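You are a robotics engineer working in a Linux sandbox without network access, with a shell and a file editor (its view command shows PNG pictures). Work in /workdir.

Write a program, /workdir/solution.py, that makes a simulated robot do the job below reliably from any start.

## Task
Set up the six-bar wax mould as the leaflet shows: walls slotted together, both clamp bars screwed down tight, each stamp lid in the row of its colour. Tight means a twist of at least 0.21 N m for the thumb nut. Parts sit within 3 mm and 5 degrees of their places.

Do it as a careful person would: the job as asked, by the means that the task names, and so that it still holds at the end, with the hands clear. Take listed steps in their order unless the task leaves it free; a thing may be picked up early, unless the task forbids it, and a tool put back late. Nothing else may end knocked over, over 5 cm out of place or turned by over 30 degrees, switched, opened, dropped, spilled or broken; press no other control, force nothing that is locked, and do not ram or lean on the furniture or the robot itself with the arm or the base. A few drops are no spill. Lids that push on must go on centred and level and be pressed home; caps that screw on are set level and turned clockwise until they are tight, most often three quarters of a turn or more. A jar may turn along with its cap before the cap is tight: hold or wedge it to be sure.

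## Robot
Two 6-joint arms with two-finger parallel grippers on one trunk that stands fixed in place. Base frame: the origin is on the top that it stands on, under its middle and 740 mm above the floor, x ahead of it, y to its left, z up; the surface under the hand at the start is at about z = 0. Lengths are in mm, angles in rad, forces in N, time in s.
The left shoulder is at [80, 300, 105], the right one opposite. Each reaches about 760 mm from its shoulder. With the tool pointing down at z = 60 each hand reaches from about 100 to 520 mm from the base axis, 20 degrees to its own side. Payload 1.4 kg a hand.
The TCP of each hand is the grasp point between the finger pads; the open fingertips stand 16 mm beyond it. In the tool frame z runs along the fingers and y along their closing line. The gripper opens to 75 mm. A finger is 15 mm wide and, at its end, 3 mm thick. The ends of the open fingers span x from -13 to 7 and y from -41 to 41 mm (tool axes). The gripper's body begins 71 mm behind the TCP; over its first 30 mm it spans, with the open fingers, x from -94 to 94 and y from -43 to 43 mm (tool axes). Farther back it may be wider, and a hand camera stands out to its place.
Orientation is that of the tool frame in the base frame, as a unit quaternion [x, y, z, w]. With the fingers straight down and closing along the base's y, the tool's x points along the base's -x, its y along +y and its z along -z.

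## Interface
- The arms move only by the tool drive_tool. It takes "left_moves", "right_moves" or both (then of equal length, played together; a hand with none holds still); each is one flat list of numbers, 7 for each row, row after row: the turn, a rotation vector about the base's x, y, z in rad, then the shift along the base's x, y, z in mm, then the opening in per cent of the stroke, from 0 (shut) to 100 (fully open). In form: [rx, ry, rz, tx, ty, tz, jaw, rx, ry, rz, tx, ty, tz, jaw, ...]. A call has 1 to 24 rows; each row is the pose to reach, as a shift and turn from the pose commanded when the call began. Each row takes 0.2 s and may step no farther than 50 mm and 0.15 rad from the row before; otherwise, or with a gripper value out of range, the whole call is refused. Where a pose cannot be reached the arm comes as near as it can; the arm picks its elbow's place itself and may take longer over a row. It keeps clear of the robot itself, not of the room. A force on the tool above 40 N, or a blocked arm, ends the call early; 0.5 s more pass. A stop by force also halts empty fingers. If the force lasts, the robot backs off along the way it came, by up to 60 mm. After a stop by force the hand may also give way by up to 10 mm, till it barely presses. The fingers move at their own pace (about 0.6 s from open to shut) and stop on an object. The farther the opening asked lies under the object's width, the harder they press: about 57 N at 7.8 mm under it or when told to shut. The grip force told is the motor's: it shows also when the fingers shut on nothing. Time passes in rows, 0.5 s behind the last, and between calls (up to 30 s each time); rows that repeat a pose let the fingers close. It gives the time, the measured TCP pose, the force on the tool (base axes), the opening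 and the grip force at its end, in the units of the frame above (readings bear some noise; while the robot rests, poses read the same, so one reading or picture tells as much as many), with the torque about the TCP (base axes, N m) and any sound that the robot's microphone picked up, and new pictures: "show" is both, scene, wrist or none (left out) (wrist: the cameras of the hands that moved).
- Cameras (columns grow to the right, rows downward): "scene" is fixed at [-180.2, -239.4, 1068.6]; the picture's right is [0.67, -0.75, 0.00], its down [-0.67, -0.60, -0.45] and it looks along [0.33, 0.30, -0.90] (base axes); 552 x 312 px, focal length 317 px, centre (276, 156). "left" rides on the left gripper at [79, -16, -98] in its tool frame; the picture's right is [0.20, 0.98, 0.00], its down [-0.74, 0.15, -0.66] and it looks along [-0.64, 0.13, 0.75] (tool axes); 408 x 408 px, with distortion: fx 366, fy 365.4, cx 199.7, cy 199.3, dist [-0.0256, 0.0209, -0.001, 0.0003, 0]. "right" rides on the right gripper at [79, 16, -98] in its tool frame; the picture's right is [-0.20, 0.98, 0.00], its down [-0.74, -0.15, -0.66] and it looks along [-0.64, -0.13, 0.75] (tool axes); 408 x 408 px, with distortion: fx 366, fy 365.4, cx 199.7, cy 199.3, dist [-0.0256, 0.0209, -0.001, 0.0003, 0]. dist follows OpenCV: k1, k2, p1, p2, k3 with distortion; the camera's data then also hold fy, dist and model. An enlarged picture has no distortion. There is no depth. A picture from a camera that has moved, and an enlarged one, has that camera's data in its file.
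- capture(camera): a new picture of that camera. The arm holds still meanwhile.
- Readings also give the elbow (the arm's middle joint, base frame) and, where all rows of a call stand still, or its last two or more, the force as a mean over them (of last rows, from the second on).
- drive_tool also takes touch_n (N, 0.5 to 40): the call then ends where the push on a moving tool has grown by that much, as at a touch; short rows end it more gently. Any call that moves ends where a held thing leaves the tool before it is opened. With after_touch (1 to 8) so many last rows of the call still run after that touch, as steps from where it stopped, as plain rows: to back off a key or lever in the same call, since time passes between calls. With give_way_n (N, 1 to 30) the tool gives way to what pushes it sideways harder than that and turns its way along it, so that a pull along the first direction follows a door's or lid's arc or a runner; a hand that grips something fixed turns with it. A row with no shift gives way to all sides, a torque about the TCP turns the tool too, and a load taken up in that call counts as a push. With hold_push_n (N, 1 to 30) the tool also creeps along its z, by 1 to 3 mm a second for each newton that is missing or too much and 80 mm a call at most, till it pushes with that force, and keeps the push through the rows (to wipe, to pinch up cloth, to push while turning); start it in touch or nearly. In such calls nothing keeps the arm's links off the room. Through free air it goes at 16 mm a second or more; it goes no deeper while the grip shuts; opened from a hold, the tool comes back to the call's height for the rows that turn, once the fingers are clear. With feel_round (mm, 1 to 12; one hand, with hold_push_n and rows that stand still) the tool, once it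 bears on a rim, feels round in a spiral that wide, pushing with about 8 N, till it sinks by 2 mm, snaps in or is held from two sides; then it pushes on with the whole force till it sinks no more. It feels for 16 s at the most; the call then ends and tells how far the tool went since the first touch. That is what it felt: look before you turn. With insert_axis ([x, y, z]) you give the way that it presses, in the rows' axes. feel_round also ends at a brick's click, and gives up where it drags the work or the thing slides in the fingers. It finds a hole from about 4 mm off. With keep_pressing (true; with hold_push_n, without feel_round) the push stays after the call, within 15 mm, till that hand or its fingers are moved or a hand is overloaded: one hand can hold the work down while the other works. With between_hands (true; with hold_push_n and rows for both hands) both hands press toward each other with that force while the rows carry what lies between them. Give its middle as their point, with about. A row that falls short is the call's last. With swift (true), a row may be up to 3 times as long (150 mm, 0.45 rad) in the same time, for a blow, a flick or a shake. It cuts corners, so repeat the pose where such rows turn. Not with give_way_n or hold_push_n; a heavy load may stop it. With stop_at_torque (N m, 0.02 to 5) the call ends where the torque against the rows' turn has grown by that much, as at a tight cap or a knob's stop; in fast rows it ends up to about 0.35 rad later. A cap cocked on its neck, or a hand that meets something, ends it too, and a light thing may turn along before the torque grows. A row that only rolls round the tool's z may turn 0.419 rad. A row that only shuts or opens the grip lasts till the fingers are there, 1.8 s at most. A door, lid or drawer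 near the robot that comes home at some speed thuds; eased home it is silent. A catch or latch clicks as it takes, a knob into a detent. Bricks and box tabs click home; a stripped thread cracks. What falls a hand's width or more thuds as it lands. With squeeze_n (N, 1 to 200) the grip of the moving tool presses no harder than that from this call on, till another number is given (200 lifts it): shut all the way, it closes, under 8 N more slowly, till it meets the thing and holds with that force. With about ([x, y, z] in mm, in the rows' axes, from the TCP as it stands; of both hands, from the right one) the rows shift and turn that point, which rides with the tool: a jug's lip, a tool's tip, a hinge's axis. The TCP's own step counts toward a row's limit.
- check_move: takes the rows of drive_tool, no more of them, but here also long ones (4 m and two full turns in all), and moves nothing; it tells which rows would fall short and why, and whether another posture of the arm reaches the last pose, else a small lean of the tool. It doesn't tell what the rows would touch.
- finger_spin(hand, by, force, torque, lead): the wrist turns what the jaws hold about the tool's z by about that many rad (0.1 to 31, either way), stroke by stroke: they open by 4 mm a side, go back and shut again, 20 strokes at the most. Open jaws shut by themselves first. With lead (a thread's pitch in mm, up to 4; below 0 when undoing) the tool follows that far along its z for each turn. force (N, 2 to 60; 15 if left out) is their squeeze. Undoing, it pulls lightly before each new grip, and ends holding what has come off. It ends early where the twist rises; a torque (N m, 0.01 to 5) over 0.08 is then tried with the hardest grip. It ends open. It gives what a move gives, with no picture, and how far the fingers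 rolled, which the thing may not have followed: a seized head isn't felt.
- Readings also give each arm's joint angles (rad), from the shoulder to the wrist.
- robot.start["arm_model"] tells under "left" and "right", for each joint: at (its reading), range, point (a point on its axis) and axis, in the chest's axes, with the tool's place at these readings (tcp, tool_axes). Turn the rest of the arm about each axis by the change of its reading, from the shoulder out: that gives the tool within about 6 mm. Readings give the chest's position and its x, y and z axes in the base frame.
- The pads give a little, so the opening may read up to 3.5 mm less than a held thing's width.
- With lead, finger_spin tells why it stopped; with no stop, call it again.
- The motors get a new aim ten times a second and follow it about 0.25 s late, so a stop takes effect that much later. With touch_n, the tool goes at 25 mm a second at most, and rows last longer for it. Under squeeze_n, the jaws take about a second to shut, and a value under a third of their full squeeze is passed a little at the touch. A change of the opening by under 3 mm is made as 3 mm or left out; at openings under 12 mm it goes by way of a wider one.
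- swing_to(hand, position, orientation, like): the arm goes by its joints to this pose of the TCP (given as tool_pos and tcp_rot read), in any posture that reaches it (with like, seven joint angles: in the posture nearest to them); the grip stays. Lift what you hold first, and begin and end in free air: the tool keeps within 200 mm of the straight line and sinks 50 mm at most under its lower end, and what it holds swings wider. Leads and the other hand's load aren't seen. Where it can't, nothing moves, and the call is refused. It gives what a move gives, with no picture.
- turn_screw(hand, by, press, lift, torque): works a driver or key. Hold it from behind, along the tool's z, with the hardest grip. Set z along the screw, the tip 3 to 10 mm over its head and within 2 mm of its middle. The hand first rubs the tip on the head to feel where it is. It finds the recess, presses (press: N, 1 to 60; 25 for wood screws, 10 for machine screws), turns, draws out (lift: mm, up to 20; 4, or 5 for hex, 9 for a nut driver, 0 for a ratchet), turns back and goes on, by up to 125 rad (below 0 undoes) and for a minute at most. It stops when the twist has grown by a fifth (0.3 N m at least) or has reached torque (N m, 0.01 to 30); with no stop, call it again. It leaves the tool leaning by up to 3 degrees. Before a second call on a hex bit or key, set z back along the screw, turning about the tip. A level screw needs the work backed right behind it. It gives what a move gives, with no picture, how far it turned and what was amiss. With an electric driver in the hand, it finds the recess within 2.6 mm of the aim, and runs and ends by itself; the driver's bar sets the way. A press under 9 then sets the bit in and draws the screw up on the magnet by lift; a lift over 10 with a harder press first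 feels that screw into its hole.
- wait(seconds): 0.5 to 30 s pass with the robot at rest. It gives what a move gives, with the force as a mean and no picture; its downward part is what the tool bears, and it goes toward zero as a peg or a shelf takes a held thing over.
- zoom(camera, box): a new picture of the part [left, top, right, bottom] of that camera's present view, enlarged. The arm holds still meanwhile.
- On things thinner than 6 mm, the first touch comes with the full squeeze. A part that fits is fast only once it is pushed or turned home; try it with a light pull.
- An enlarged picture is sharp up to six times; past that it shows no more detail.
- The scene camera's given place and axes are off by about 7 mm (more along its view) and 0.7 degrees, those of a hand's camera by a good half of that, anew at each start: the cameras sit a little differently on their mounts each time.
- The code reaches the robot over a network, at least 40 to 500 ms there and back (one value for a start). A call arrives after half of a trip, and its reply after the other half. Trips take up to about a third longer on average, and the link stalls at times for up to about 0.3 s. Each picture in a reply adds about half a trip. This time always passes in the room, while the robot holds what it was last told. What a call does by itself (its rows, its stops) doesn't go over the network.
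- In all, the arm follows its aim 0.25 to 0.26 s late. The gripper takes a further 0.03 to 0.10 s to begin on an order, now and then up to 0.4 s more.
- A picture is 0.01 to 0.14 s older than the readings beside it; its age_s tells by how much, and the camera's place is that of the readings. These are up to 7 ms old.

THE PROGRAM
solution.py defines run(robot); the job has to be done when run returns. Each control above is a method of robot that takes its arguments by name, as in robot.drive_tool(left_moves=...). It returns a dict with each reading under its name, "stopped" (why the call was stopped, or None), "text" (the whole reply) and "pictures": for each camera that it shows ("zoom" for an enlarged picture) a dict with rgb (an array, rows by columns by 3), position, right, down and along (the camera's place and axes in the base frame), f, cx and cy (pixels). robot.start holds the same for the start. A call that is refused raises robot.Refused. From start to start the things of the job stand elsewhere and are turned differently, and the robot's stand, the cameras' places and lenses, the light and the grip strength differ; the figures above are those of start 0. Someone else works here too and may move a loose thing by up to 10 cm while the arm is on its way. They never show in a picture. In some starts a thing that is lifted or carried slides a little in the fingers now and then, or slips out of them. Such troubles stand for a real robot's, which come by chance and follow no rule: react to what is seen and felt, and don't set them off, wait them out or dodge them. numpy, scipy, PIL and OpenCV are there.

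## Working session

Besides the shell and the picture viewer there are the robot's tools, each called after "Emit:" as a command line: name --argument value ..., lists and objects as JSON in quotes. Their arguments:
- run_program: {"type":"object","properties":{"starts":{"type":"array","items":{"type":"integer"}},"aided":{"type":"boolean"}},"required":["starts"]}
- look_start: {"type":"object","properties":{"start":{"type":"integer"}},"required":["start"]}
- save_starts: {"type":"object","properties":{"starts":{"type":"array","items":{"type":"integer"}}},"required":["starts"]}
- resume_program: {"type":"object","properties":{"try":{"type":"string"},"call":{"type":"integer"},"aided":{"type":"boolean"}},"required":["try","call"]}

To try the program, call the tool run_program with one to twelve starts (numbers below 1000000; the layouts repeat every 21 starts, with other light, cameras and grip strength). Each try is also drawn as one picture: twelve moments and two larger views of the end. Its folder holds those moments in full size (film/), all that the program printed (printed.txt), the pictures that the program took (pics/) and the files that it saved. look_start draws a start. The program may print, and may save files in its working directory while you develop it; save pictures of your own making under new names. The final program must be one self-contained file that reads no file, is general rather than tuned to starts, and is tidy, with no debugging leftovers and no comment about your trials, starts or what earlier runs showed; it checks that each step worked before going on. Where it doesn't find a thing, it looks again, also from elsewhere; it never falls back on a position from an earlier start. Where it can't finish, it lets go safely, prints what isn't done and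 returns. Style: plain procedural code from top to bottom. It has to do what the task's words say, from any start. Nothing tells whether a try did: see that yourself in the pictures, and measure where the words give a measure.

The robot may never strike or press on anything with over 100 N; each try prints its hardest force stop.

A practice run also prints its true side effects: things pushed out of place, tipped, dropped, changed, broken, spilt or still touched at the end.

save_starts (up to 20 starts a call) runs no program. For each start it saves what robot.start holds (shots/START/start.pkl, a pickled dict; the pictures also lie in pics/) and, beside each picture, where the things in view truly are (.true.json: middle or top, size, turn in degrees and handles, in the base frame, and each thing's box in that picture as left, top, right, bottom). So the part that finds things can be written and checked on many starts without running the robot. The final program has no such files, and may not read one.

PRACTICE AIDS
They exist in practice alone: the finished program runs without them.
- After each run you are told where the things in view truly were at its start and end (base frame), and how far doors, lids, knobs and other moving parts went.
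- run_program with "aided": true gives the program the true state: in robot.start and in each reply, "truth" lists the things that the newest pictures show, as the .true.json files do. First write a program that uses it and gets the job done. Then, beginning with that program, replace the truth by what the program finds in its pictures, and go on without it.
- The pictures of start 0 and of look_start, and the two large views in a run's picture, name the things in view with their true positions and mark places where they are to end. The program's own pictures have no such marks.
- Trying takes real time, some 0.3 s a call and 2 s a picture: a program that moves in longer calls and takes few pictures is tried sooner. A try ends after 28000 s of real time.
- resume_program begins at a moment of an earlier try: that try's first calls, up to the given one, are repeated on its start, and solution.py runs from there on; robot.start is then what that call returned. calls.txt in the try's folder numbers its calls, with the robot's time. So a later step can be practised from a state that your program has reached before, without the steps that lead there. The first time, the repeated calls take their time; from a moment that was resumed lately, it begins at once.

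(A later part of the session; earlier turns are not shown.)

```bash
cd /workdir; cat src/g_sight.py src/h_spot.py src/i_survey.py
```

```text
# ---------------------------------------------------------------- looking, and learning the arms' errors

ARM_DOUBT = np.array([0.5 * DEG] * 3 + [2.5 * DEG] * 3 + [10, 10, 6] + [0.6 * DEG] * 3 + [1, 1, 2] + [0.4 * DEG] * 3)
FINGERS = finger_outline()


def hang(view):
    """Puts the view's camera and hand where the arm's errors, as now known, say that they were."""
    view["tool"] = tool_of(view["arm"], view["q"])
    view["T"] = view["tool"] @ view["arm"]["mount"]
    view["blind"] = [(hand_screen(view["opening"]), view["tool"])]
    return view


def look(job, arm):
    note(job, job["robot"].wait(seconds=0.5))
    view = make_view(job["robot"].capture(camera=arm["hand"])["pictures"][arm["hand"]], None)
    view.update(arm=arm, q=arm["q"], opening=round(arm["opening"]))
    return hang(view)


def find_mount(job, arm):
    """Places the camera on the hand by where it shows the open fingers."""
    picture = job["robot"].capture(camera=arm["hand"])["pictures"][arm["hand"]]
    found = fit([make_view(picture, arm["mount"])], FINGERS, np.eye(4), doubt(np.eye(4), arm["mount"], [4] * 3, [0.25] * 3))
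    if found["met"] > 0.88:
        arm["mount"] = inverse(found["T"]) @ arm["mount"]
    return found["met"] > 0.88


def believe(job, errors, scatter):
    """Takes these as the plate's place (x, y, yaw) and the two arms' errors, and their covariance."""
    job["errors"], job["scatter"] = errors, (scatter + scatter.T) / 2
    job["plate"] = flat(*errors[:2], 0, errors[2])
    for arm, error in zip(job["arms"], errors[3:].reshape(2, -1)):
        set_error(arm, error)


def plate_seen(view, errors):
    """Where the plate would seem to be in this view, if the errors were these."""
    arm = dict(view["arm"])
    set_error(arm, errors[3:].reshape(2, -1)[HANDS.index(arm["hand"])])
    return view["tool"] @ inverse(tool_of(arm, view["q"])) @ flat(errors[0], errors[1], 0, errors[2])


def sight_mould(job, view, others=()):
    """Fits the mould in the view and takes one Kalman step. Returns where the mould seems to be, or None."""
    errors, plate = job["errors"], job["plate"]
    scatter = job["scatter"] + np.diag(np.concatenate([np.zeros(3), ARM_DOUBT, ARM_DOUBT]) / 100) ** 2
    effect = np.column_stack([gap(plate, plate_seen(view, errors + step)) / 1e-5 for step in np.eye(len(errors)) * 1e-5])
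    stray = doubt(plate, view["tool"], [1.0] * 3, [0.25] * 3)
    found = fit([view], job["mould"], plate, np.hstack([effect @ np.linalg.cholesky(scatter), stray]), others)
    if found["met"] < 0.7 or found["count"] < 100:
        return None
    gain = scatter @ effect.T @ np.linalg.inv(effect @ scatter @ effect.T + stray @ stray.T + 4 * found["cov"])
    believe(job, errors + gain @ gap(plate, found["T"]), scatter - gain @ effect @ scatter)
    seen = inverse(view["T"]) @ found["T"]
    return hang(view)["T"] @ seen


def viewpoints(job, arm, target, distances, across):
    """Free joint angles from which the camera shows the target: steep views, or slanting ones along the heading `across`."""
    slopes, bearings, options = (90, 75, 60, 45), np.arange(0, 360, 30) * DEG, []
    if across is not None:
        slopes, bearings = (42, 50, 58), across + np.array([0, -15, 15, -30, 30, 150, 165, 180, 195, 210]) * DEG
    for distance, slope, bearing, roll in product(distances, slopes, bearings, range(-120, 121, 30)):
        if slope < 90 or roll == 0:
            camera = pose(target) @ attitude(bearing, (90 - slope) * DEG) @ pose(turn=(0, 0, (90 + roll) * DEG))
            camera = camera @ pose((0, 0, -distance), (-0.15, 0, 0))
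            q, spare = solve(arm, camera @ inverse(arm["mount"]))
            if spare > 0 and q[0] * SIDE[arm["hand"]] > -1.6:
                cost = abs(slope - slopes[0]) / 25 + abs(distance - distances[0]) / 50 + 0.3 * np.abs(q - arm["q"]).sum()
                options.append((cost, q))
    boxes = obstacles(job, arm)
    for _, q in sorted(options, key=lambda option: option[0]):
        if room_at(arm, q, boxes, arm["opening"], load_of(arm)) > 35:
            yield q


def view_of(job, arm, target, distances=(380, 330, 280, 470), across=None):
    """Goes to where the camera shows the target, and looks. None if there is no such place."""
    for q in islice(viewpoints(job, arm, target, distances, across), 3):
        if travel(job, arm, q):
            return look(job, arm)
    return None


# ---------------------------------------------------------------- finding things by colour and outline

TABLE_HUE = np.array([-0.08, -0.29])
HUES = [("table", *TABLE_HUE), ("grey", 0.12, -0.09), ("blue", -0.3, 0.39), ("blue", -0.08, 0.2), ("green", -0.43, -0.54),
        ("green", -0.29, -0.43), ("wood", 0.42, -0.58), ("red", 0.87, -0.49), ("red", 0.62, -0.35), ("orange", 0.78, -0.8),
        ("orange", 0.8, -1.2), ("brass", 0.36, -1.0), ("brass", 0.12, -0.65)]
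NAMES = np.array([name for name, _, _ in HUES] + ["dark", "light"])
LOOKS = {"plate": [("dark", "light")], "leaflet": [("light",)], "long wall": [("light",)], "short wall": [("red", "orange")],
         "bar": [("dark",)], "nut": [("brass", "wood", "light", "orange")], "lid": [("blue",), ("green",), ("orange", "red")]}
STOCK = {"long wall": 3, "short wall": 4, "bar": 2, "nut": 2, "lid": 6}
SKIRT = block((-200, 200), (-60, 60), (-5, 6.5))


def colours_of(view):
    """The index in NAMES of each pixel's colour, with the table's green as the measure of the light."""
    if "colours" not in view:
        level = np.log(cv2.GaussianBlur(view["rgb"].astype(np.float32), (0, 0), 1.0) + 3)
        hue = level[..., ::2] - level[..., 1:2]
        table = (np.linalg.norm(hue - TABLE_HUE, axis=2) < 0.12) & (level[..., 1] > 3.4)
        bright = np.log(90)
        if table.mean() > 0.03:
            hue, bright = hue + TABLE_HUE - np.median(hue[table], axis=0), np.median(level[table][:, 1])
        index = np.argmin([(hue[..., 0] - red) ** 2 + (hue[..., 1] - blue) ** 2 for _, red, blue in HUES], axis=0)
        view["colours"] = np.where(NAMES[index] == "grey", len(HUES) + (level[..., 1] > bright + 0.3), index)
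    return view["colours"]


def frame_points(half_x, half_y, z):
    """Points round an oblong, with nearly as many at its ends as along its sides."""
    sides = corners_of(np.linspace(-half_x, half_x, 14), (-half_y, half_y), (z,))
    return np.vstack([sides, corners_of((-half_x, half_x), np.linspace(-half_y, half_y, 8)[1:-1], (z,))])


def pattern(half_x, half_y, z, margin):
    """Points just inside a part's top face, and points just outside it."""
    return frame_points(half_x - margin, max(half_y - margin, 1), z), frame_points(half_x + margin, half_y + margin, z)


LEANING = pose(turn=(0, 30 * DEG, 0))
CARD = LEANING @ pose((0, 0, 151.5), (0, -np.pi / 2, 0))
PATTERNS = {"plate": pattern(109.5, 164.7, 16, 9), "long wall": pattern(151, 4, 34, 5), "short wall": pattern(89, 4, 25, 5),
            "bar": pattern(147, 10, 12, 5), "lid": pattern(43.5, 30, 10, 4),
            "nut": [np.pad(circle(radius, count=20), ((0, 0), (0, 1)), constant_values=15) for radius in (10, 20)],
            "leaflet": [carry(CARD, np.vstack(side)) for side in zip(*(pattern(151.5, 206, 0, margin) for margin in (2, 5, 10)))]}


def paint(field, view, corners):
    """Blanks the picture of a convex body."""
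    if (carry(inverse(view["T"]), corners)[:, 2] > 10).all():
        pixels = np.clip(project(view, corners), -3000, 3000).astype(np.int32)
        cv2.fillConvexPoly(field, cv2.convexHull(pixels), 0)


def field_of(view, colours, known=()):
    """1 where the view shows these colours, -1 where others, 0 where the hand or a known thing is."""
    field = np.where(np.isin(NAMES, colours)[colours_of(view)], 1, -1).astype(np.float32)
    if "open" not in view:
        grid = np.stack(np.meshgrid(*(np.arange(1.5, size, 4) for size in view["size"])), -1)
        rays = np.concatenate([(grid - view["centre"]) / view["f"], np.ones_like(grid[..., :1])], -1)
        shut = hidden(view["T"][:3, 3], carry(view["T"], 400 * rays.reshape(-1, 3)), view["blind"]).reshape(grid.shape[:2])
        shut = cv2.resize(shut.astype(np.uint8), tuple(view["size"]), interpolation=cv2.INTER_NEAREST)
        view["open"] = 1 - cv2.dilate(shut, np.ones((5, 5)))
    for thing in known:
        for size in BOXES[thing["kind"]]:
            paint(field, view, carry(thing["T"], corners_of(*(np.add(side, (-2, 2)) for side in size))))
    return field * view["open"]


def match(view, field, points, places):
    """For each place (x, y, z, yaw): the mean of the field inside the pattern less that outside, halved."""
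    score = 0
    cos, sin = np.cos(places[:, 3:]), np.sin(places[:, 3:])
    for sign, (x, y, z) in zip((0.5, -0.5), (part.T for part in points)):
        world = np.stack([cos * x - sin * y, sin * x + cos * y, z + 0 * cos], -1) + places[:, None, :3]
        pixels = np.clip(project(view, world), -10, 5000).astype(np.float32)
        score = score + sign * cv2.remap(field, pixels, None, cv2.INTER_LINEAR).mean(1)
    return score


def turned(points, angles):
    x, y = points.T
    return np.column_stack([x * np.cos(angles) - y * np.sin(angles), x * np.sin(angles) + y * np.cos(angles)])


def climb(score_of, places, stride):
    """Improves the best of these places by ever smaller random steps. Returns one place and its score."""
    random = np.random.default_rng(1)
    for shrink in (1, 0.7, 0.5, 0.3, 0.2, 0.1):
        best = places[np.argsort(-score_of(places))[:40]]
        steps = random.standard_normal((600, 4)) * random.uniform(0, shrink, (600, 4)) * stride
        starts = np.repeat(best, 15, axis=0)
        steps[:, :2] = turned(steps[:, :2], starts[:, 3])
        places = np.vstack([best, starts + steps])
    score = score_of(places)
    return places[np.argmax(score)], score.max()


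def candidates(view, kind, colours, known, points=None, level=0.0, least=0.3):
    """Places where the colours of the view suit this kind of part, best first."""
    random, points = np.random.default_rng(0), points or PATTERNS[kind]
    field, size = field_of(view, colours, known), np.abs(points[0]).max(0)
    for _ in range(6):
        seeds = np.argwhere(cv2.erode(field, np.ones((3, 3))) > 0)[:, ::-1]
        if len(seeds) < 30:
            return
        spots = on_level(view, seeds[random.integers(len(seeds), size=5000)], size[2] + level)
        yaws = random.uniform(-1, 1, 5000) * (np.pi / 2 if kind in STOCK else 0.3)
        inside = turned(random.uniform(-1, 1, (5000, 2)) * size[:2], yaws)
        places = np.column_stack([spots[:, :2] + inside, np.full(5000, level), yaws])
        place, score = climb(lambda tried: match(view, field, points, tried), places,
                             [size[0] / 2, size[1] / 3 + 3, 0, 8 / size[0]])
        if score < least:
            return
        T = flat(*place)
        yield T, score
        paint(field, view, carry(T, np.vstack([points[1], points[1] * [1, 1, 0]])))


def fit_part(views, kind, guess, shift=4.0, turn=3.0, others=()):
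    """Fits a part that stands on the table or in the rack."""
    skirt = [(SKIRT, guess)] if "wall" in kind else []
    found = fit(views, MODELS[kind], guess, doubt(guess, guess, [shift, shift, min(shift, 2.5)], [0.35, 0.35, turn]), skirt + list(others))
    found["loose"] = np.sqrt(np.linalg.eigvalsh(found["cov"][:2, :2]).max())
    return found


# ---------------------------------------------------------------- taking stock of the bench

SURE = {"long wall": (0.8, 0.3), "short wall": (0.8, 0.45), "bar": (0.85, 0.5), "nut": (0.72, 0.72), "lid": (0.8, 0.5)}
RACK_FLOOR = 4.0


def furnish(job, leaflets):
    fixtures = [(kind, job["plate"]) for kind in ("plate", "rack", "room")] + [("leaflet", T @ LEANING) for T in leaflets]
    job["fixtures"] = [{"kind": kind, "T": T} for kind, T in fixtures]


def fence(job):
    """Stands in for the leaflet till that is found."""
    return [flat(job["plate"][0, 3] + 130, y) for y in (-400, 0, 400)]


def suppose(job, plate):
    """Starts afresh from this place of the plate."""
    errors = np.concatenate([plate[:2, 3], [yaw_of(plate)], np.zeros(2 * len(ARM_DOUBT))])
    believe(job, errors, np.diag(np.concatenate([[20, 20, 2 * DEG], ARM_DOUBT, ARM_DOUBT]) ** 2))
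    furnish(job, fence(job))


def learn_arm(job, arm):
    """Looks at the plate from three sides. Returns the views that showed it."""
    views = (view_of(job, arm, carry(job["plate"], (x, y, 0))) for x, y in ((0, 0), (-30, 50), (20, -80)))
    return [view for view in views if view is not None and sight_mould(job, view) is not None]


def find_plate(job):
    """Looks over the bench till a view shows the plate. Returns close views of it."""
    for x, y in ((350, 130), (350, -100), (350, 330), (250, 0), (450, 100), (350, -330)):
        arm = job["arms"][0 if y >= 0 else 1]
        suppose(job, flat(300, 0))
        view = view_of(job, arm, (x, y, 0), (520, 450, 380))
        for guess, _ in [] if view is None else list(candidates(view, "plate", LOOKS["plate"][0], []))[:2]:
            suppose(job, guess)
            views = [] if sight_mould(job, hang(view)) is None else learn_arm(job, arm)
            if len(views) >= 2:
                return views + learn_arm(job, other_arm(job, arm))
    return []


def shown(job, view, cells, margin):
    """Which cells of the bench the view shows well, with this much around them."""
    screens = [(block(*np.outer(half, (-1, 1))), T) for T, half in robot_boxes(job)]
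    ray = view["T"][:3, 3] - cells
    seen = (np.linalg.norm(ray, axis=1) < 620) & (ray[:, 2] > 0.6 * np.linalg.norm(ray, axis=1))
    for step in oblong(margin, margin):
        seen &= in_sight(view, cells + [*step, 0], screens)
    return seen


def tour(job, views=(), near=None, margin=25):
    """Yields new views till these and `views` have shown all of the bench within reach; `near` comes first."""
    cells = carry(job["plate"], corners_of(np.arange(-470, 340, 40), np.arange(-680, 681, 40), (10,)))
    free = distances(cells, robot_boxes(job) + boxes_of(job["fixtures"][:1])) > margin
    cells = cells[free & (np.min([np.linalg.norm(cells - foot(hand), axis=1) for hand in HANDS], axis=0) < 740)]
    for view in views:
        cells = cells[~shown(job, view, cells, margin)]
    target = np.array([300.0, -1.0, 0.0]) if near is None else near
    while len(cells):
        apart = np.linalg.norm(cells[:, None] - cells, axis=2)
        worth = (apart < 130).sum(1) - np.linalg.norm(cells - (target if near is None else near), axis=1) / 12
        worth += 100 * ((cells[:, 1] >= 0) == (target[1] >= 0)) * (near is None)
        index = np.argmax(worth)
        target = cells[index]
        view = view_of(job, job["arms"][0 if target[1] >= 0 else 1], target)
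        done = apart[index] < 60
        if view is not None:
            sight_mould(job, view)
            done |= shown(job, view, cells, margin)
            yield view
        cells = cells[~done]


def lacking(job):
    """The kinds and colours of which not all parts have a known place."""
    have = [(thing["kind"], thing["colours"]) for thing in job["things"]]
    return [(kind, colours) for kind, count in STOCK.items() for colours in LOOKS[kind]
            if have.count((kind, colours)) < count // len(LOOKS[kind])]


def suits(view, thing, T, known=()):
    """How well the view's colours suit the thing at T."""
    field = field_of(view, thing["colours"], known)
    return match(view, field, PATTERNS[thing["kind"]], np.array([[*T[:3, 3], yaw_of(T)]]))[0]


def in_rack(job, T):
    x, y, _ = carry(inverse(job["plate"]), T[:3, 3])
    return abs(x + 24) < 40 and 195 < y < 445 and abs(wrap(yaw_of(T) - yaw_of(job["plate"]), np.pi)) < 3 * DEG


def sightings(job, view):
    """The lacking parts that the view shows for sure, each with a measure of how well."""
    known = job["things"] + [fixture for fixture in job["fixtures"] if fixture["kind"] in ("plate", "leaflet")]
    for kind, colours in lacking(job):
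        least_met, least_suit = SURE[kind]
        for guess, _ in candidates(view, kind, colours, known, level=RACK_FLOOR / 2 * ("wall" in kind), least=0.85 * least_suit):
            found = fit_part([view], kind, guess)
            level = RACK_FLOOR * ("wall" in kind and in_rack(job, found["T"]))
            thing = {"kind": kind, "colours": colours, "T": levelled(found["T"], level), "level": level, "set": False}
            suit = suits(view, thing, found["T"], known)
            if found["met"] > least_met and suit > least_suit:
                yield found["met"] + suit - found["loose"] / 4, thing


def take_stock(job, views):
    seen = [sighting for view in views for sighting in sightings(job, hang(view))]
    for _, thing in sorted(seen, key=lambda sighting: -sighting[0]):
        core = carry(thing["T"], part_points(thing["kind"]) * [0.8, 0.2, 0.5])
        if (thing["kind"], thing["colours"]) in lacking(job):
            if distances(core, boxes_of(job["things"] + job["fixtures"][:1])).min() > 6:
                job["things"].append(thing)


def search(job, near=None):
    """Looks over the bench till no part is lacking, first at the spot `near`."""
    arms = [] if near is None else sorted(job["arms"], key=lambda arm: np.linalg.norm(tool_of(arm)[:3, 3] - near))
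    views = chain((view_of(job, arm, near, (300, 350, 250, 420)) for arm in arms), tour(job, near=near, margin=40))
    for view in filter(None, views if lacking(job) else ()):
        take_stock(job, [view])
        if not lacking(job):
            break


def find_leaflet(job, views):
    fields = [field_of(hang(view), LOOKS["leaflet"][0], job["fixtures"][:1]) for view in views]
    places = np.random.default_rng(0).uniform([110, -300, 0, -0.2], [300, 300, 0, 0.2], (1500, 4)) + [*job["plate"][:3, 3], 0]
    place, score = climb(lambda tried: sum(match(view, field, PATTERNS["leaflet"], tried) for view, field in zip(views, fields)),
                         places, [15, 40, 0, 0.05])
    if score > 0.4:
        furnish(job, [flat(*place)])


def read_labels(job, views):
    """The colours of the lids that the labels ask for, row by row."""
    votes = np.zeros((len(ROWS), len(LOOKS["lid"])))
    for view, (row, y), (column, colours) in product(views, enumerate(ROWS), enumerate(LOOKS["lid"])):
        points = carry(job["plate"], frame_points(5, 30, PLATE_TOP) + [LABEL_X, y, 0])
        pixels = np.rint(project(view, points[in_sight(view, points, [])])).astype(int)
        votes[row, column] += np.isin(NAMES[colours_of(view)[pixels[:, 1], pixels[:, 0]]], colours).sum()
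    return [LOOKS["lid"][column] for column in linear_sum_assignment(-votes)[1]]


def survey(job):
    """Finds the plate, the leaflet and the parts. False without the plate."""
    for arm in job["arms"]:
        if not find_mount(job, arm):
            park(job, arm)
            find_mount(job, arm)
    views = find_plate(job)
    if not views:
        return False
    views += list(tour(job, views))
    furnish(job, fence(job))
    find_leaflet(job, views)
    take_stock(job, views)
    job["rows"] = read_labels(job, views)
    note_views(job, views)
    search(job)
    return True
```

```bash
cd /workdir; cat src/b_fit.py src/c_models.py; cat dev/lib.py dev/lg.sh dev/build.py
```

```text
# ---------------------------------------------------------------- fitting a model to pictures

def make_view(picture, camera):
    """A picture without distortion, with the pose of its camera."""
    rgb = np.ascontiguousarray(picture["rgb"], dtype=np.uint8)
    f, centre = picture["f"], np.array([picture["cx"], picture["cy"]]) - 0.5
    if picture.get("dist") is not None:
        lens = np.array([[f, 0, centre[0]], [0, picture.get("fy", f), centre[1]], [0, 0, 1]])
        ideal = np.array([[f, 0, centre[0]], [0, f, centre[1]], [0, 0, 1]])
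        maps = cv2.initUndistortRectifyMap(lens, np.asarray(picture["dist"], float), None, ideal,
                                           rgb.shape[1::-1], cv2.CV_32FC1)
        rgb = cv2.remap(rgb, *maps, cv2.INTER_CUBIC, borderMode=cv2.BORDER_REPLICATE)
    tone = cv2.GaussianBlur(rgb.astype(np.float32), (0, 0), 0.6)
    return {"rgb": rgb, "tone": tone, "f": f, "centre": centre, "T": camera,
            "size": np.array(rgb.shape[1::-1]), "blind": []}


def given_pose(picture):
    T = np.eye(4)
    axes = np.column_stack([picture["right"], picture["down"], picture["along"]])
    T[:3, :3] = Rotation.from_matrix(axes).as_matrix()
    T[:3, 3] = picture["position"]
    return T


def project(view, points):
    local = carry(inverse(view["T"]), points)
    return local[..., :2] / np.maximum(local[..., 2:], 1e-3) * view["f"] + view["centre"]


def on_level(view, pixels, z):
    """Where the rays through these pixels meet the level z."""
    plane = (np.asarray(pixels, float) - view["centre"]) / view["f"]
    rays = np.concatenate([plane, np.ones_like(plane[..., :1])], -1) @ view["T"][:3, :3].T
    eye = view["T"][:3, 3]
    return eye + rays * (z - eye[2]) / np.minimum(rays[..., 2:], -1e-3)


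def hidden(eye, points, bodies):
    """Which points lie behind one of the bodies, each a (model, pose)."""
    behind = np.zeros(len(points), bool)
    for model, T in bodies:
        back = inverse(T)
        start = carry(back, eye)
        rays = carry(back, points) - start
        for planes in model["solids"]:
            depth = -(planes[:, :3] @ start + planes[:, 3])
            rate = rays @ planes[:, :3].T
            cut = depth / np.where(np.abs(rate) < 1e-9, 1e-9, rate)
            enters = np.where(rate < -1e-9, cut, 0).max(1, initial=0)
            leaves = np.where(rate > -1e-9, cut, 1).min(1, initial=1)
            behind |= enters < leaves
    return behind


def in_sight(view, points, bodies, border=3):
    pixels = project(view, points)
    seen = ((pixels > border) & (pixels < view["size"] - 1 - border)).all(1)
    seen &= carry(inverse(view["T"]), points)[:, 2] > 20
    seen[seen] = ~hidden(view["T"][:3, 3], points[seen], bodies + view["blind"])
    return seen


def edge_points(view, model, T, others, spacing):
    """Points on the edges that the view shows, about `spacing` pixels apart."""
    points, along = carry(T, model["points"]), model["along"] @ T[:3, :3].T
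    sight = carry(inverse(T), view["T"][:3, 3]) - model["points"]
    facing = np.einsum("nij,nj->ni", model["faces"], sight) > 0
    shown = np.where(model["round"], facing[:, 0] != facing[:, 1], facing.any(1))
    stride = project(view, points + along) - project(view, points)
    length = np.linalg.norm(stride, axis=1) + 1e-9
    count = np.floor(np.cumsum(np.minimum(length / spacing, 1) * shown) + 1e-6)
    index = np.flatnonzero(np.diff(count, prepend=0) > 0)
    index = index[in_sight(view, points[index], [(model, T)] + others)]
    return index, points[index], stride[index] / length[index, None]


def edge_search(view, model, T, others, reach, spacing):
    """For each edge point: the picture's edges across it, and how a twist of T moves it."""
    index, points, along = edge_points(view, model, T, others, spacing)
    steps = np.arange(-reach - 2, reach + 3, dtype=float)
    if not len(index):
        return np.zeros((0, 6)), np.zeros((0, len(steps) - 4)), np.zeros((0, len(steps) - 4)), index
    across = np.column_stack([-along[:, 1], along[:, 0]])
    lines = project(view, points)[:, None] + across[:, None] * steps[:, None]
    tone = 0
    for side in (-2, -1, 0, 1, 2):
        grid = (lines + side * along[:, None]).astype(np.float32)
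        tone = tone + cv2.remap(view["tone"], grid, None, cv2.INTER_LINEAR, borderMode=cv2.BORDER_REPLICATE) / 5
    rise = (tone[:, 2:] - tone[:, :-2]) / 2
    slope, contrast = np.linalg.norm(rise, axis=2), np.linalg.norm(40 * rise / (tone[:, 1:-1] + 25), axis=2)
    before, here, after = slope[:, :-2], slope[:, 1:-1], slope[:, 2:]
    floor = 2 * np.quantile(contrast, 0.3) + 0.15
    strength = np.maximum(contrast[:, 1:-1] - floor, 0) * ((here >= before) & (here > after))
    strength = strength / (strength + floor + 0.8)
    place = steps[2:-2] + np.clip(0.5 * (after - before) / np.maximum(2 * here - before - after, 1e-6), -0.5, 0.5)
    local = carry(inverse(view["T"]), points)
    lean = -(across * local[:, :2]).sum(1) / local[:, 2]
    pull = np.column_stack([across, lean]) * view["f"] / local[:, 2:] @ view["T"][:3, :3].T
    return np.hstack([pull, np.cross(points - T[:3, 3], pull)]), place, strength, index


def say_of(moves):
    """Weights that give the few edges across a long part a say beside the many along it."""
    leverage = np.einsum("ni,ni->n", moves @ np.linalg.inv(moves.T @ moves + 30 * np.eye(6)), moves) ** 0.6
    return leverage / leverage.sum()


def agreement(moves, strength, steps, blur):
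    """For each of the steps, how well the moved edges meet the picture's."""
    reach = strength.shape[1] // 2
    field = np.pad(np.minimum(gaussian_filter1d(strength, blur, axis=1) * blur * 2.5, 0.8), ((0, 0), (1, 1)))
    at = np.clip(np.rint(steps @ moves.T) + reach + 1, 0, 2 * reach + 2).astype(int)
    return field[np.arange(len(moves)), at] @ say_of(moves)


def best_guess(moves, strength, start):
    """Searches all that the doubt allows for the pose whose edges meet most of the picture's."""
    random = np.random.default_rng(0)
    pool = np.vstack([start, 1.3 * random.standard_normal((1500, 6))])
    scatter = np.sqrt((moves ** 2).sum(1).mean())
    stiffness, ways = np.linalg.eigh(moves.T @ moves / len(moves))
    for blur in np.geomspace(max(scatter / 3, 1.5), 1.0, 6):
        score = agreement(moves, strength, pool - start, blur) - 0.004 * (pool ** 2).sum(1)
        best = pool[np.argsort(-score)[:30]]
        stride = np.minimum(0.6 * blur / np.sqrt(np.maximum(stiffness, 1e-9)), 0.5)
        jumps = (random.standard_normal((600, 6)) * random.uniform(0.2, 1, (600, 1)) * stride) @ ways.T
        pool = np.vstack([best, np.repeat(best, 20, axis=0) + jumps])
    return best[0]


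def best_slide(moves, strength, start, ways):
    """Searches along each of the ways, in which a long part slides without its long edges moving."""
    steps = np.vstack([np.outer(np.linspace(-5, 5, 301), way / np.linalg.norm(way)) for way in ways.T])
    score = agreement(moves, strength, steps, 1.0) - 0.002 * ((start + steps) ** 2).sum(1)
    return start + steps[np.argmax(score)]


def polish(moves, place, strength, start, widths):
    """Least squares on the nearest edges. Returns the result, its information and each point's weight."""
    z = start
    for width in np.repeat(widths, 3):
        miss = place - (moves @ (z - start))[:, None]
        share = strength * np.exp(-0.5 * (miss / width) ** 2)
        share /= share.sum(1, keepdims=True) + 0.08
        weight = share.sum(1)
        sure = np.eye(6) + 0.7 * (moves.T * weight) @ moves
        z = z + np.linalg.solve(sure, 0.7 * moves.T @ (share * miss).sum(1) - z)
    return z, sure, weight


def fit(views, model, guess, doubts, others=()):
    """The model's pose in views of one camera. Returns it, with the share of edges met and its scatter."""
    spread, ways = np.linalg.eigh(doubts @ doubts.T + 1e-12 * np.eye(6))
    basis, z = ways * np.sqrt(np.abs(spread)), np.zeros(6)
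    moves = edge_search(views[0], model, guess, list(others), 1, 10)[0] @ basis
    wide = int(np.clip(3 * np.quantile(np.linalg.norm(moves, axis=1), 0.8), 6, 70)) if len(moves) else 6
    stages = (("search", wide), ("search", max(wide // 3, 6)), ("rough", 6), ("slide", wide), ("rough", 6),
              ("near", 6), ("fine", 6))
    for stage, reach in stages:
        T = nudge(guess, basis @ z)
        used = views if stage in ("near", "fine") else views[:1]
        found = [edge_search(view, model, T, list(others), reach, 7 if stage == "search" else 5) for view in used]
        moves, place, strength = (np.vstack([part[k] for part in found]) for k in range(3))
        moves = moves @ basis
        if len(moves) < 8:
            return {"T": guess, "met": 0.0, "count": 0, "cov": basis @ basis.T, "off": 0.0}
        if stage == "search":
            z = best_guess(moves, strength, z)
        elif stage == "slide":
            z = best_slide(moves, strength, z, np.linalg.solve(basis, np.vstack([T[:3, :2], np.zeros((3, 2))])))
        else:
            widths = {"rough": (2, 1.5, 1.2), "near": (2.5, 1.8, 1.3, 1), "fine": (1, 0.8, 0.8)}[stage]
            z, sure, weight = polish(moves, place, strength, z, widths)
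    return {"T": nudge(guess, basis @ z), "met": float((weight > 0.5) @ say_of(moves)), "count": len(moves),
            "cov": basis @ np.linalg.inv(sure) @ basis.T, "off": float(np.linalg.norm(z))}


# ---------------------------------------------------------------- models of the parts

def edge(start, end, face_a=UP, face_b=UP, rounded=False):
    """Sample points of one edge, with the normals of the two faces that meet there."""
    start, end = np.array(start, float), np.array(end, float)
    length = np.linalg.norm(end - start)
    margin = 0.7 if length > 4 else 0.0
    count = max(int(length / 0.7), 1)
    step = (end - start) * (1 - 2 * margin / length) / count
    points = start + (end - start) * margin / length + step * (np.arange(count)[:, None] + 0.5)
    return {"points": points, "along": np.tile(step, (count, 1)), "round": np.full(count, rounded),
            "faces": np.tile(np.array([face_a, face_b], float), (count, 1, 1)), "solids": []}


def solid(corners, shrink=0.25):
    """A convex piece that hides what lies behind it."""
    planes = np.unique(ConvexHull(corners).equations.round(5), axis=0) + [0, 0, 0, shrink]
    return {"points": np.zeros((0, 3)), "along": np.zeros((0, 3)), "round": np.zeros(0, bool),
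            "faces": np.zeros((0, 2, 3)), "solids": [planes]}


def corners_of(xs, ys, zs):
    return np.array([(x, y, z) for x in xs for y in ys for z in zs], float)


def block(xs, ys, zs):
    return solid(corners_of(xs, ys, zs))


def join(pieces):
    model = {key: np.concatenate([piece[key] for piece in pieces]) for key in ("points", "along", "round", "faces")}
    model["solids"] = [planes for piece in pieces for planes in piece["solids"]]
    return model


def placed(model, T):
    turn = T[:3, :3].T
    solids = [np.column_stack([p[:, :3] @ turn, p[:, 3] - p[:, :3] @ turn @ T[:3, 3]]) for p in model["solids"]]
    return {"points": carry(T, model["points"]), "along": model["along"] @ turn, "round": model["round"],
            "faces": model["faces"] @ turn, "solids": solids}


def prism(outline, low, high, rounded=False, rims=(True, True), sides=True):
    """The edges of an upright prism on an anticlockwise outline; a clockwise one makes a hole."""
    outline = np.array(outline, float)
    ahead = np.roll(outline, -1, axis=0)
    normals = np.cross(np.pad(ahead - outline, ((0, 0), (0, 1))), UP)
    pieces = []
    for z, cap, wanted in zip((low, high), (-UP, UP), rims):
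        if wanted:
            pieces += [edge([*a, z], [*b, z], normal, cap) for a, b, normal in zip(outline, ahead, normals)]
    if sides:
        pieces += [edge([*a, low], [*a, high], normals[k - 1], normals[k], rounded) for k, a in enumerate(outline)]
    return join(pieces)


def oblong(half_x, half_y, x=0.0, y=0.0):
    return np.array([(-1, -1), (1, -1), (1, 1), (-1, 1)]) * [half_x, half_y] + [x, y]


def circle(radius, x=0.0, y=0.0, count=40):
    angles = np.arange(count) * 2 * np.pi / count
    return np.column_stack([x + radius * np.cos(angles), y + radius * np.sin(angles)])


def drawn(outline, z):
    """An outline on a level face."""
    return join([edge([*a, z], [*b, z]) for a, b in zip(outline, np.roll(outline, -1, axis=0))])


def peg(radius, low, high, x=0.0, y=0.0, rims=(True, True)):
    body = [(*point, z) for point in circle(radius, x, y, 10) for z in (low, high)]
    return join([prism(circle(radius, x, y), low, high, True, rims), solid(body)])


PLATE_TOP, GROOVE_FLOOR, WALL_TOP, STUD_TOP = 16.0, 10.0, 44.0, 64.0
BAR_SEAT, NUT_SEAT, LID_SEAT = 38.0, 50.0, 38.0
GROOVES, NOTCHES, STUDS = (-63.0, 0.0, 63.0), (-135.0, -45.0, 45.0, 135.0), (-78.0, 78.0)
ROWS, LABEL_X = (-90.0, 0.0, 90.0), -100.3


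def plate_model():
    half_x, half_y, slot_x, slot_y = 109.5, 164.7, 4.4, 151.4
    pieces = [prism(oblong(half_x, half_y), 0, PLATE_TOP)]
    for x in GROOVES:
        slot = oblong(slot_x, slot_y, x)
        pieces += [prism(slot[::-1], GROOVE_FLOOR, PLATE_TOP, rims=(False, True), sides=False), drawn(slot, GROOVE_FLOOR)]
    banks = [-half_x] + [x + side for x in GROOVES for side in (-slot_x, slot_x)] + [half_x]
    pieces += [block(banks[k:k + 2], (-half_y, half_y), (0, PLATE_TOP)) for k in (0, 2, 4, 6)]
    pieces += [block((-half_x, half_x), (s * slot_y, s * half_y), (0, PLATE_TOP)) for s in (-1, 1)]
    pieces += [drawn(oblong(7.6, 34.9, LABEL_X, y), PLATE_TOP) for y in ROWS]
    pieces += [peg(3.8, PLATE_TOP, STUD_TOP - 0.5, x, 0, (False, True)) for x in STUDS]
    pieces += [peg(4.8, PLATE_TOP, PLATE_TOP + 1.5, x, y, (False, True)) for x, y in oblong(99, 155)]
    return join(pieces)


def notched(notches):
    """Corners of a wall's notches as (place along the wall, depth)."""
    return [(x + side, depth) for x in notches
            for side, depth in ((-6.4, 0), (-4.4, 2.5), (-4.4, 14.5), (4.4, 14.5), (4.4, 2.5), (6.4, 0))]


def wall_model(outline, blocks):
    edges = placed(prism(outline, -4, 4), pose(turn=(np.pi / 2, 0, 0)))
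    return join([edges] + [block(xs, (-4, 4), zs) for xs, zs in blocks])


def long_wall_model():
    outline = [(-151, 0), (151, 0), (151, 34)] + [(x, 34 - d) for x, d in notched(NOTCHES)[::-1]] + [(-151, 34)]
    teeth = [-151] + [x + side for x in NOTCHES for side in (-4.4, 4.4)] + [151]
    model = wall_model(outline, [((-151, 151), (0, 19.5))])
    tops = [np.vstack([corners_of((a, b), (-4, 4), (19, 31.5)), corners_of((a + 2, b - 2), (-4, 4), (34,))])
            for a, b in zip(teeth[::2], teeth[1::2])]
    return join([model] + [solid(top) for top in tops])


def short_wall_model():
    outline = [(-89, 0)] + notched(GROOVES) + [(89, 0), (89, 22), (67.4, 22), (67.4, 28), (-67.4, 28), (-67.4, 22), (-89, 22)]
    teeth = [-89] + [x + side for x in GROOVES for side in (-4.4, 4.4)] + [89]
    model = wall_model(outline, [((-89, 89), (14.5, 22)), ((-67.4, 67.4), (21, 28))])
    feet = [np.vstack([corners_of((a, b), (-4, 4), (2.5, 15)), corners_of((a + 2, b - 2), (-4, 4), (0,))])
            for a, b in zip(teeth[::2], teeth[1::2])]
    return join([model] + [solid(foot) for foot in feet])


def bar_model():
    """Only its outline shows, and a side that is seen at a grazing angle mirrors the background."""
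    edges = prism(oblong(147, 9.95), 0, 12)
    edges["round"][:] = True
    edges["faces"][..., 2] -= 0.22 * np.linalg.norm(edges["faces"][..., :2], axis=2)
    return join([edges, drawn(circle(5.0), 12), block((-147, 147), (-10, 10), (0, 12))])


def nut_model():
    head = prism(circle(13.6), 6.2, 16, True)
    chamfer = head["faces"][:, 1, 2] > 0.5
    head["faces"][chamfer, 1] = head["faces"][chamfer, 0] / np.linalg.norm(head["faces"][chamfer, 0], axis=1, keepdims=True) + UP
    body = solid([(*point, z) for point in circle(13.6, count=10) for z in (5, 16)])
    return join([head, body, drawn(circle(12.6), 17), drawn(circle(4.5), 16.2)])


def lid_model():
    return join([prism(oblong(43.5, 30), 6, 10), block((-43.5, 43.5), (-30, 30), (6, 10)), peg(9, 10, 31.5)])


MODELS = {"plate": plate_model(), "long wall": long_wall_model(), "short wall": short_wall_model(),
          "bar": bar_model(), "nut": nut_model(), "lid": lid_model()}

import sys,glob,pickle
for _f in sorted(glob.glob('/workdir/src/*.py')): exec(compile(open(_f).read(),_f,'exec'))
np.set_printoptions(precision=2,suppress=True,linewidth=170)
def draw(view,bodies,scale=2,spacing=5,cols=((0,255,255),(255,0,255),(255,255,0),(0,255,0))):
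    im=cv2.resize(view['rgb'][:,:,::-1],None,fx=scale,fy=scale,interpolation=cv2.INTER_CUBIC)
    for k,(m,T) in enumerate(bodies):
        idx,P,al=edge_points(view,m,T,[b for j,b in enumerate(bodies) if j!=k],spacing)
        for u in (project(view,P)+.5)*scale-.5:
            cv2.circle(im,(int(round(u[0]*16)),int(round(u[1]*16))),12,cols[k%len(cols)],-1,cv2.LINE_AA,4)
    return im
def sheet(ims,cols,out='/workdir/tmp/a.png',scale=1):
    if scale!=1: ims=[cv2.resize(i,None,fx=scale,fy=scale,interpolation=cv2.INTER_AREA) for i in ims]
    h=max(i.shape[0] for i in ims); w=max(i.shape[1] for i in ims); rows=(len(ims)+cols-1)//cols
    M=np.zeros((rows*h,cols*w,3),np.uint8)
    for k,i in enumerate(ims): M[k//cols*h:k//cols*h+i.shape[0],k%cols*w:k%cols*w+i.shape[1]]=i
    cv2.imwrite(out,M)
def label(im,t):
    cv2.putText(im,t,(4,16),0,0.55,(0,0,0),3); cv2.putText(im,t,(4,16),0,0.55,(255,255,255),1); return im
def shots(run):
    log=pickle.load(open(f'/workdir/runs/{run}/log.pkl','rb')); last={}; out=[]
    for i,(n,k,o) in enumerate(log):
        last={**last,**{a:b for a,b in o.items() if a!='pictures' and b is not None}}
        for c,p in (o.get('pictures') or {}).items():
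            out.append(dict(i=i,cam=k.get('camera',c),zoom=c=='zoom',pic=p,last=last))
    return out
def toolT(last,h):
    T=np.eye(4);T[:3,:3]=Rotation.from_quat(last[h+'_tcp_rot']).as_matrix();T[:3,3]=last[h+'_tool_pos'];return T
def rough_fingers(op,m=2):
    pcs=[]
    for s in (1,-1):
        h=op/2
        def ring(z,x0,x1,t): return [(x,s*y,z) for x in (x0-m,x1+m) for y in (h-m,h+t+m)]
        pcs+=[solid(ring(16+m,-5,5,3)+ring(-8,-14,7,7)),solid(ring(-8,-14,7,7)+ring(-55,-70,10,28))]
    pcs.append(block((-94,14),(-48,48),(-110,-58)))
    return join(pcs)
def measure(items,build,P0,free,names,iters=4,others=lambda i:[],fixed_sigma=(3,1),damp=1e-2,pose_prior=1e-3):
    """items: list of [view, T]; refine geometry params jointly (Schur complement)."""
    P=np.array(P0,float)
    for it in range(iters):
        M=build(P); dM=[]
        for k in free:
            Q=P.copy(); Q[k]+=1e-4; N=build(Q)
            if len(N['points'])!=len(M['points']): Q[k]-=2e-4; N=build(Q); dM.append((M['points']-N['points'])/1e-4)
            else: dM.append((N['points']-M['points'])/1e-4)
        dM=np.stack(dM,-1); H=np.eye(len(free))*damp; g=np.zeros(len(free)); mets=[]
        for i,item in enumerate(items):
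            vs,T=item
            r=fit(vs,M,T,doubt(T,T,[fixed_sigma[0]/3]*3,[fixed_sigma[1]/3]*3),others(i)); item[1]=T=r['T']; mets.append(r['met'])
            A=[];b=[];w=[]
            for v in vs:
                mv,pl,st,idx=edge_search(v,M,T,others(i),6,4)
                sh=st*np.exp(-.5*(pl/(2.5 if it<iters-2 else 1.2))**2); sh/=sh.sum(1,keepdims=True)+.08
                A.append(np.hstack([mv,np.einsum('ni,nik->nk',mv[:,:3]@T[:3,:3],dM[idx])])); b.append((sh*pl).sum(1)); w.append(sh.sum(1))
            A=np.vstack(A);b=np.concatenate(b);w=np.concatenate(w)
            h=(A.T*w)@A; q=A.T@b; S=np.linalg.solve(h[:6,:6]+np.eye(6)*pose_prior,h[:6,6:])
            H+=h[6:,6:]-h[6:,:6]@S; g+=q[6:]-S.T@q[:6]
        P[free]+=np.linalg.solve(H,g)
        print('%.3f'%np.mean(mets),' '.join('%s=%.2f'%(names[k],P[k]) for k in free))
    return P
def survey_views(s,run='013'):
    out=pickle.load(open(f'/workdir/runs/{run}_start{s}/views.pkl','rb')); V=[]
    for o in out:
        rgb=o['rgb']; tone=cv2.GaussianBlur(rgb.astype(np.float32),(0,0),0.6)
        V.append(dict(o,tone=tone,size=np.array([408,408]),blind=[(hand_screen(75),o['tool'])]))
    return V
KIND={'long mould wall':'long wall','short mould wall':'short wall','clamp bar':'bar','thumb nut':'nut','stamp lid':'lid'}
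def true_things(V):
    T={}
    for v in V:
        for t in v['truth']: T[(t['name'],tuple(t['centre']))]=t
    S=V[0]['plate']@inverse(flat(*V[0]['true_plate']))
    return [dict(kind=KIND[t['name']],T=S@flat(*t['centre'][:2],t['foot_top_z'][0],t['yaw']*DEG)) for t in T.values()]
def new_job(robot):
    job={'robot':robot,'arms':[new_arm(robot,h) for h in HANDS],'mould':MODELS['plate'],'things':[]}
    suppose(job,flat(300,0)); return job
def save(job,name=None):
    j={k:v for k,v in job.items() if k!='robot'}
    pickle.dump(j,open(name or 'ck_%d.pkl'%job['robot'].n,'wb'))
def load(path,robot):
    job=pickle.load(open(path,'rb')); job['robot']=robot
    for a in job['arms']: a.setdefault('failed',[])
    for t in job['things']: t.setdefault('level',4.*('wall' in t['kind'] and in_rack(job,t['T'])))
    return job
def truth_report(job,truth):
    out=[]
    for t in truth:
        k=KIND.get(t['name'])
        if not k: continue
        c=[np.linalg.norm(x['T'][:2,3]-t['centre'][:2]) for x in job['things'] if x['kind']==k]
        out.append(min(c) if c else 999)
    return np.round(out)
def retone(v):
    v['tone']=cv2.GaussianBlur(v['rgb'].astype(np.float32),(0,0),0.6); return v
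def lastck(run):
    import re
    return max(glob.glob(f'/workdir/runs/{run}/ck_*.pkl'),key=lambda f:int(re.findall(r'ck_(\d+)',f)[0]))
import os
_fit=fit; DEV={'robot':None,'k':0,'on':False}
def fit(views,model,guess,doubts,others=()):
    r=_fit(views,model,guess,doubts,others)
    if DEV['on']:
        os.makedirs('fits',exist_ok=True); DEV['k']+=1
        name=next((k for k,m in MODELS.items() if m is model),'mould'); g=gap(guess,r['T'])
        im=draw(views[0],[(model,r['T'])]+[(dict(m,points=m['points'][:0],along=m['along'][:0],round=m['round'][:0],faces=m['faces'][:0]),T) for m,T in others],scale=1.5,spacing=7)
        t='%d %s met %.2f n %d off %.1f'%(DEV['robot'].n,name,r['met'],r['count'],r['off'])
        cv2.imwrite('fits/%04d_%03d_%s.jpg'%(DEV['robot'].n,DEV['k'],name.replace(' ','')),label(im,t))
        open('fits.txt','a').write('%s %s %s\n'%(t,g[:3],g[3:]/DEG))
        pickle.dump(dict(view={k:v for k,v in views[0].items() if k not in ('tone','arm','colours','open')},model=name if name!='mould' else model,guess=guess,doubts=doubts,others=others,r=r),open('fits/%04d_%03d.pkl'%(DEV['robot'].n,DEV['k']),'wb')) if DEV.get('pk') else 0
    return r
def watch(robot,pk=False): DEV.update(robot=robot,on=True,pk=pk)
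def peek(job,arm,target,dist=260,slope=45,boxes=((0,0,408,408),(140,110,270,240)),name='peek',bearing=None,extra=()):
    """debug: look at target with this arm without parking the other"""
    o=other_arm(job,arm); bends,tool=body_of(o,o['q'])
    B=[BENCH]+robot_boxes(job)+boxes_of(job['things']+job['fixtures'])+[rod(a,b,45) for a,b in zip(bends,bends[1:])]+[box(tool,(-94,112),(-85,85),(-170,16))]
    best=None
    for d,sl,be,ro in product((dist,dist+60,dist+120),(slope,slope+10,slope+25),range(0,360,15),range(-120,121,30)):
        cam=pose(target)@attitude(be*DEG,(90-sl)*DEG)@pose(turn=(0,0,(90+ro)*DEG))@pose((0,0,-d),(-0.15,0,0))
        q,sp=solve(arm,cam@inverse(arm['mount']))
        c=(d-dist)/60+(sl-slope)/10+(0 if bearing is None else abs(wrap((be-bearing)*DEG))*3)+abs(ro)/200
        if sp>0 and (best is None or c<best[0]) and room_at(arm,q,B)>25: best=c,q
    swing(job,arm,best[1]); v=look(job,arm); u=project(v,np.array([target]))[0]
    ims=[v['rgb'][:,:,::-1]]
    for half in extra or (110,45):
        b=[int(x) for x in np.r_[np.clip(u-half,0,408-2*half),np.clip(u-half,0,408-2*half)+2*half]]
        ims.append(job['robot'].zoom(camera=arm['hand'],box=b)['pictures']['zoom']['rgb'][:,:,::-1])
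    sheet([cv2.resize(np.ascontiguousarray(i),(540,540)) for i in ims],3,out=name+'.png'); return v
def resync(job,start):
    note(job,start)
    for a in job['arms']: a['aim']=a['q']

import time as _time
LOG=[]
def note_(*a):
    t=' '.join(('%.1f'%x if isinstance(x,float) else str(x)) for x in a)
    open('log.txt','a').write('%d   %s\n'%(DEV['robot'].n,t))
def note_views(job,views):
    job['_views']=len(views); pickle.dump([{k:x for k,x in v.items() if k not in('tone','colours','open')} for v in views],open('views.pkl','wb'))
    note_('survey views',len(views),'lacking',lacking(job),job['rows'])
def note_move(job,m,goal):
    save(job)
    note_('MOVE',m['thing']['kind'],m['start'][:2,3].round(),'->',goal[:2,3],'relay %s'%m['end'][:2,3] if m['relay'] else '','cost %.1f'%m['cost'],m['arm']['hand'],'spot %.0f tilt %.0f'%(m['grasp'][0,3],np.arccos(-m['grasp'][2,2])/DEG),'t %.0f'%(_time.time()-DEV.setdefault('t0',_time.time())))
def note_outcome(job,m,o):
    k=m['thing']['kind']; tr=[(x['centre'],x['yaw'],x['tilt']) for x in job['robot'].seen if KIND.get(x['name'])==k and np.linalg.norm(np.array(x['centre'][:2])-m['end'][:2,3])<30]
    note_('OUTCOME',o,tr)
    if not o and not (m['relay'] and o is False): print(job['robot'].n,k,'outcome',o,tr)
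def carry_on(robot,ck,pk=False):
    """continue a job from a checkpoint"""
    from rec import Rec
    import re
    robot=Rec(robot); robot.n=int(re.findall(r'ck_(\d+)',ck)[0]); job=load('/workdir/runs/'+ck,robot); watch(robot,pk)
    if not any(f['kind']=='rack' for f in job['fixtures']): job['fixtures'].insert(1,{'kind':'rack','T':job['plate']})
    job.pop('views',None)
    steps=[s for s in places(job) if not any(t['set'] and t['kind']==s[0] and np.linalg.norm(t['T'][:3,3]-(job['plate']@s[2])[:3,3])<12 for t in job['things'])]
    return job,steps
def finish(job,steps):
    while steps and fill(job,*steps[0]): steps.pop(0)
    for a in job['arms']: park(job,a)
    print('left',[s[0] for s in steps]); save(job)
_run=run
def whole(robot):
    from rec import Rec,Enough
    robot=Rec(robot); watch(robot)
    try: _run(robot)
    except Enough: print('CALL LIMIT')
#!/bin/bash
# usage: lg.sh run pattern [from to]
awk -v a=${3:-0} -v b=${4:-99999} '$1>=a && $1<=b' /workdir/runs/$1/log.txt | grep -E "$2" | awk '{ if ($2=="SHORT") { n++; if (n<=1) print } else { if (n>1) print "   ... SHORT x" n; n=0; print } } END { if (n>1) print "   ... SHORT x" n }' | sed -e "s/hand out of reach, approached as far as the arm can//" | cut -c1-${W:-170}
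"""Concatenates src into one file without the logging hooks, and lists unused names."""
import ast,glob,re,sys
text=''.join(open(f).read() for f in sorted(glob.glob('/workdir/src/*.py')))
lines=[l for l in text.split('\n') if not re.match(r'\s*note_\w*\(',l)]
text=re.sub(r'\n{4,}','\n\n\n','\n'.join(lines))
text=re.sub(r'\n+(# -{20,})',r'\n\n\n\1',text)
tree=ast.parse(text)
used={n.id for n in ast.walk(tree) if isinstance(n,ast.Name) and isinstance(n.ctx,ast.Load)}
top=[n.name for n in tree.body if isinstance(n,ast.FunctionDef)]+[x.id for n in tree.body if isinstance(n,ast.Assign) for t in n.targets for x in ast.walk(t) if isinstance(x,ast.Name)]
top+=[(a.asname or a.name) for n in tree.body if isinstance(n,(ast.Import,ast.ImportFrom)) for a in n.names]
print('unused:',[n for n in top if n not in used and n!='run'],'twice:',[n for n in set(top) if top.count(n)>1])
import builtins
for f in [n for n in tree.body if isinstance(n,ast.FunctionDef)]:
    st={n.id for n in ast.walk(f) if isinstance(n,ast.Name) and isinstance(n.ctx,ast.Store)}|{a.arg for n in ast.walk(f) if isinstance(n,ast.arguments) for a in n.args+n.kwonlyargs+[x for x in (n.vararg,n.kwarg) if x]}|{n.name for n in ast.walk(f) if isinstance(n,(ast.FunctionDef,ast.ExceptHandler))}
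    ld={n.id for n in ast.walk(f) if isinstance(n,ast.Name) and isinstance(n.ctx,ast.Load)}
    u=st-ld-{'_',f.name,None}; m=ld-st-set(top)-set(dir(builtins))
    if u or m: print(f.name,'unused',u,'missing',m)
print(len(text.split('\n')),'lines; longest',max(map(len,text.split('\n'))))
open(sys.argv[1] if len(sys.argv)>1 else '/workdir/solution.py','w').write(text)
```

```bash
cd /workdir; cat dev/rec.py dev/whole.py; cat tmp/t46.py; cat tmp/t49.py | head -40; ls runs | tail -12; df -h . | tail -1
```

```text
"""Development wrapper: records every call."""
import pickle
class Enough(Exception): pass
class Rec:
    limit=1750
    def __init__(s,robot): s.r=robot; s.start=robot.start; s.Refused=robot.Refused; s.n=0; s.truth={}; s.note(robot.start); s.last=robot.start
    def note(s,o):
        s.seen=o.get('truth') or []
        if isinstance(s.seen,dict): s.seen=s.seen.get('things',s.seen)
    def __getattr__(s,name):
        f=getattr(s.r,name)
        def g(**k):
            s.n+=1
            if s.n>s.limit: raise Enough()
            o=f(**k); s.last=o
            if o.get('truth') is not None: s.note(o)
            if o.get('stopped'): print(s.n,'STOPPED',name,o['stopped'][:110]); open('log.txt','a').write('%d STOPPED %s\n'%(s.n,o['stopped']))
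            return o
        return g
import sys; sys.path.insert(0,'/workdir/dev')
import lib
def run(robot): lib.whole(robot)
import sys,time,json; sys.path.insert(0,'/workdir/dev')
from lib import *
base=load(lastck('014_start11'),None)
def world(s):
    tr={}
    for f in glob.glob(f'/workdir/shots/{s}/pics/*.true.json'):
        t=json.load(open(f)); t=t.get('things',t) if isinstance(t,dict) else t
        for x in t: tr[x['name'],tuple(x['centre'])]=x
    L=max(x['centre'][1] for x in tr.values() if x['name']=='long mould wall'); px=[x['centre'][0] for x in tr.values() if x['name']=='long mould wall'][0]+24; py=round((L-284)/50)*50
    job=dict(base); job['arms']=[dict(a) for a in base['arms']]
    job['things']=[dict(kind=KIND[x['name']],T=flat(*x['centre'][:2],x['foot_top_z'][0],x['yaw']*DEG),set=False,colours=None,level=x['foot_top_z'][0]) for x in tr.values()]
    suppose(job,flat(px,py)); furnish(job,[flat(px+160,py+20)])
    return job
if __name__=='__main__':
  for s in map(int,sys.argv[1:]):
    job=world(s); out=[]; t0=time.time()
    for kind,col,goal in places(job):
        for k in range(4):
            L=[t for t in job['things'] if t['kind']==kind and not t['set']]
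            if not L: out.append(kind[:2]+'?'); break
            m=next_move(job,L[:2] if kind=='lid' else L,goal)
            if m is None:
                out.append('%s:NONE%s'%(kind,L[0]['T'][:2,3].round())); L[0]['T']=job['plate']@goal; L[0]['set']=True; break
            m['thing']['T']=m['end']; out.append('%s%s%.0f%s'%(kind[:2],m['arm']['hand'][0].upper(),m['cost'],'>' if m['relay'] else ''))
            if not m['relay']: m['thing']['set']=True; break
    print(s,job['plate'][:2,3],len(job['things']),'%.0fs'%(time.time()-t0),' '.join(out),flush=True)
import sys,re; sys.path.insert(0,'/workdir/dev')
from lib import *
out,job=pickle.load(open('/workdir/runs/039_start9/cm.pkl','rb'))
tab={}
for hand,xy,gi,hi,q,r,n,t in out:
    m=re.search(r'fall short: row ([\d, ]+)\(row \d+: ([^;]*)',t)
    rows=[int(x) for x in m[1].split(',')] if m else []
    v='ok' if not rows else ('p' if rows[0]<=n else 'd')+('B' if 'body' in m[2] else 'J')+('' if rows[-1]==n+4 else '+')
    tab.setdefault((hand,xy),{}).setdefault(-30+5*gi,[]).append('%d:%d%s'%(hi*15,r,'' if v=='ok' else v))
for k,v in tab.items():
    print(k)
    for t,l in v.items(): print('  ',t,' '.join(l))
037_start17
037_start2
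037_start9
038_start1
038_start10
038_start13
038_start17
038_start2
038_start3
038_start5
038_start9
039_start9
/dev/vda        252G  6.4G   75G   8% /
```

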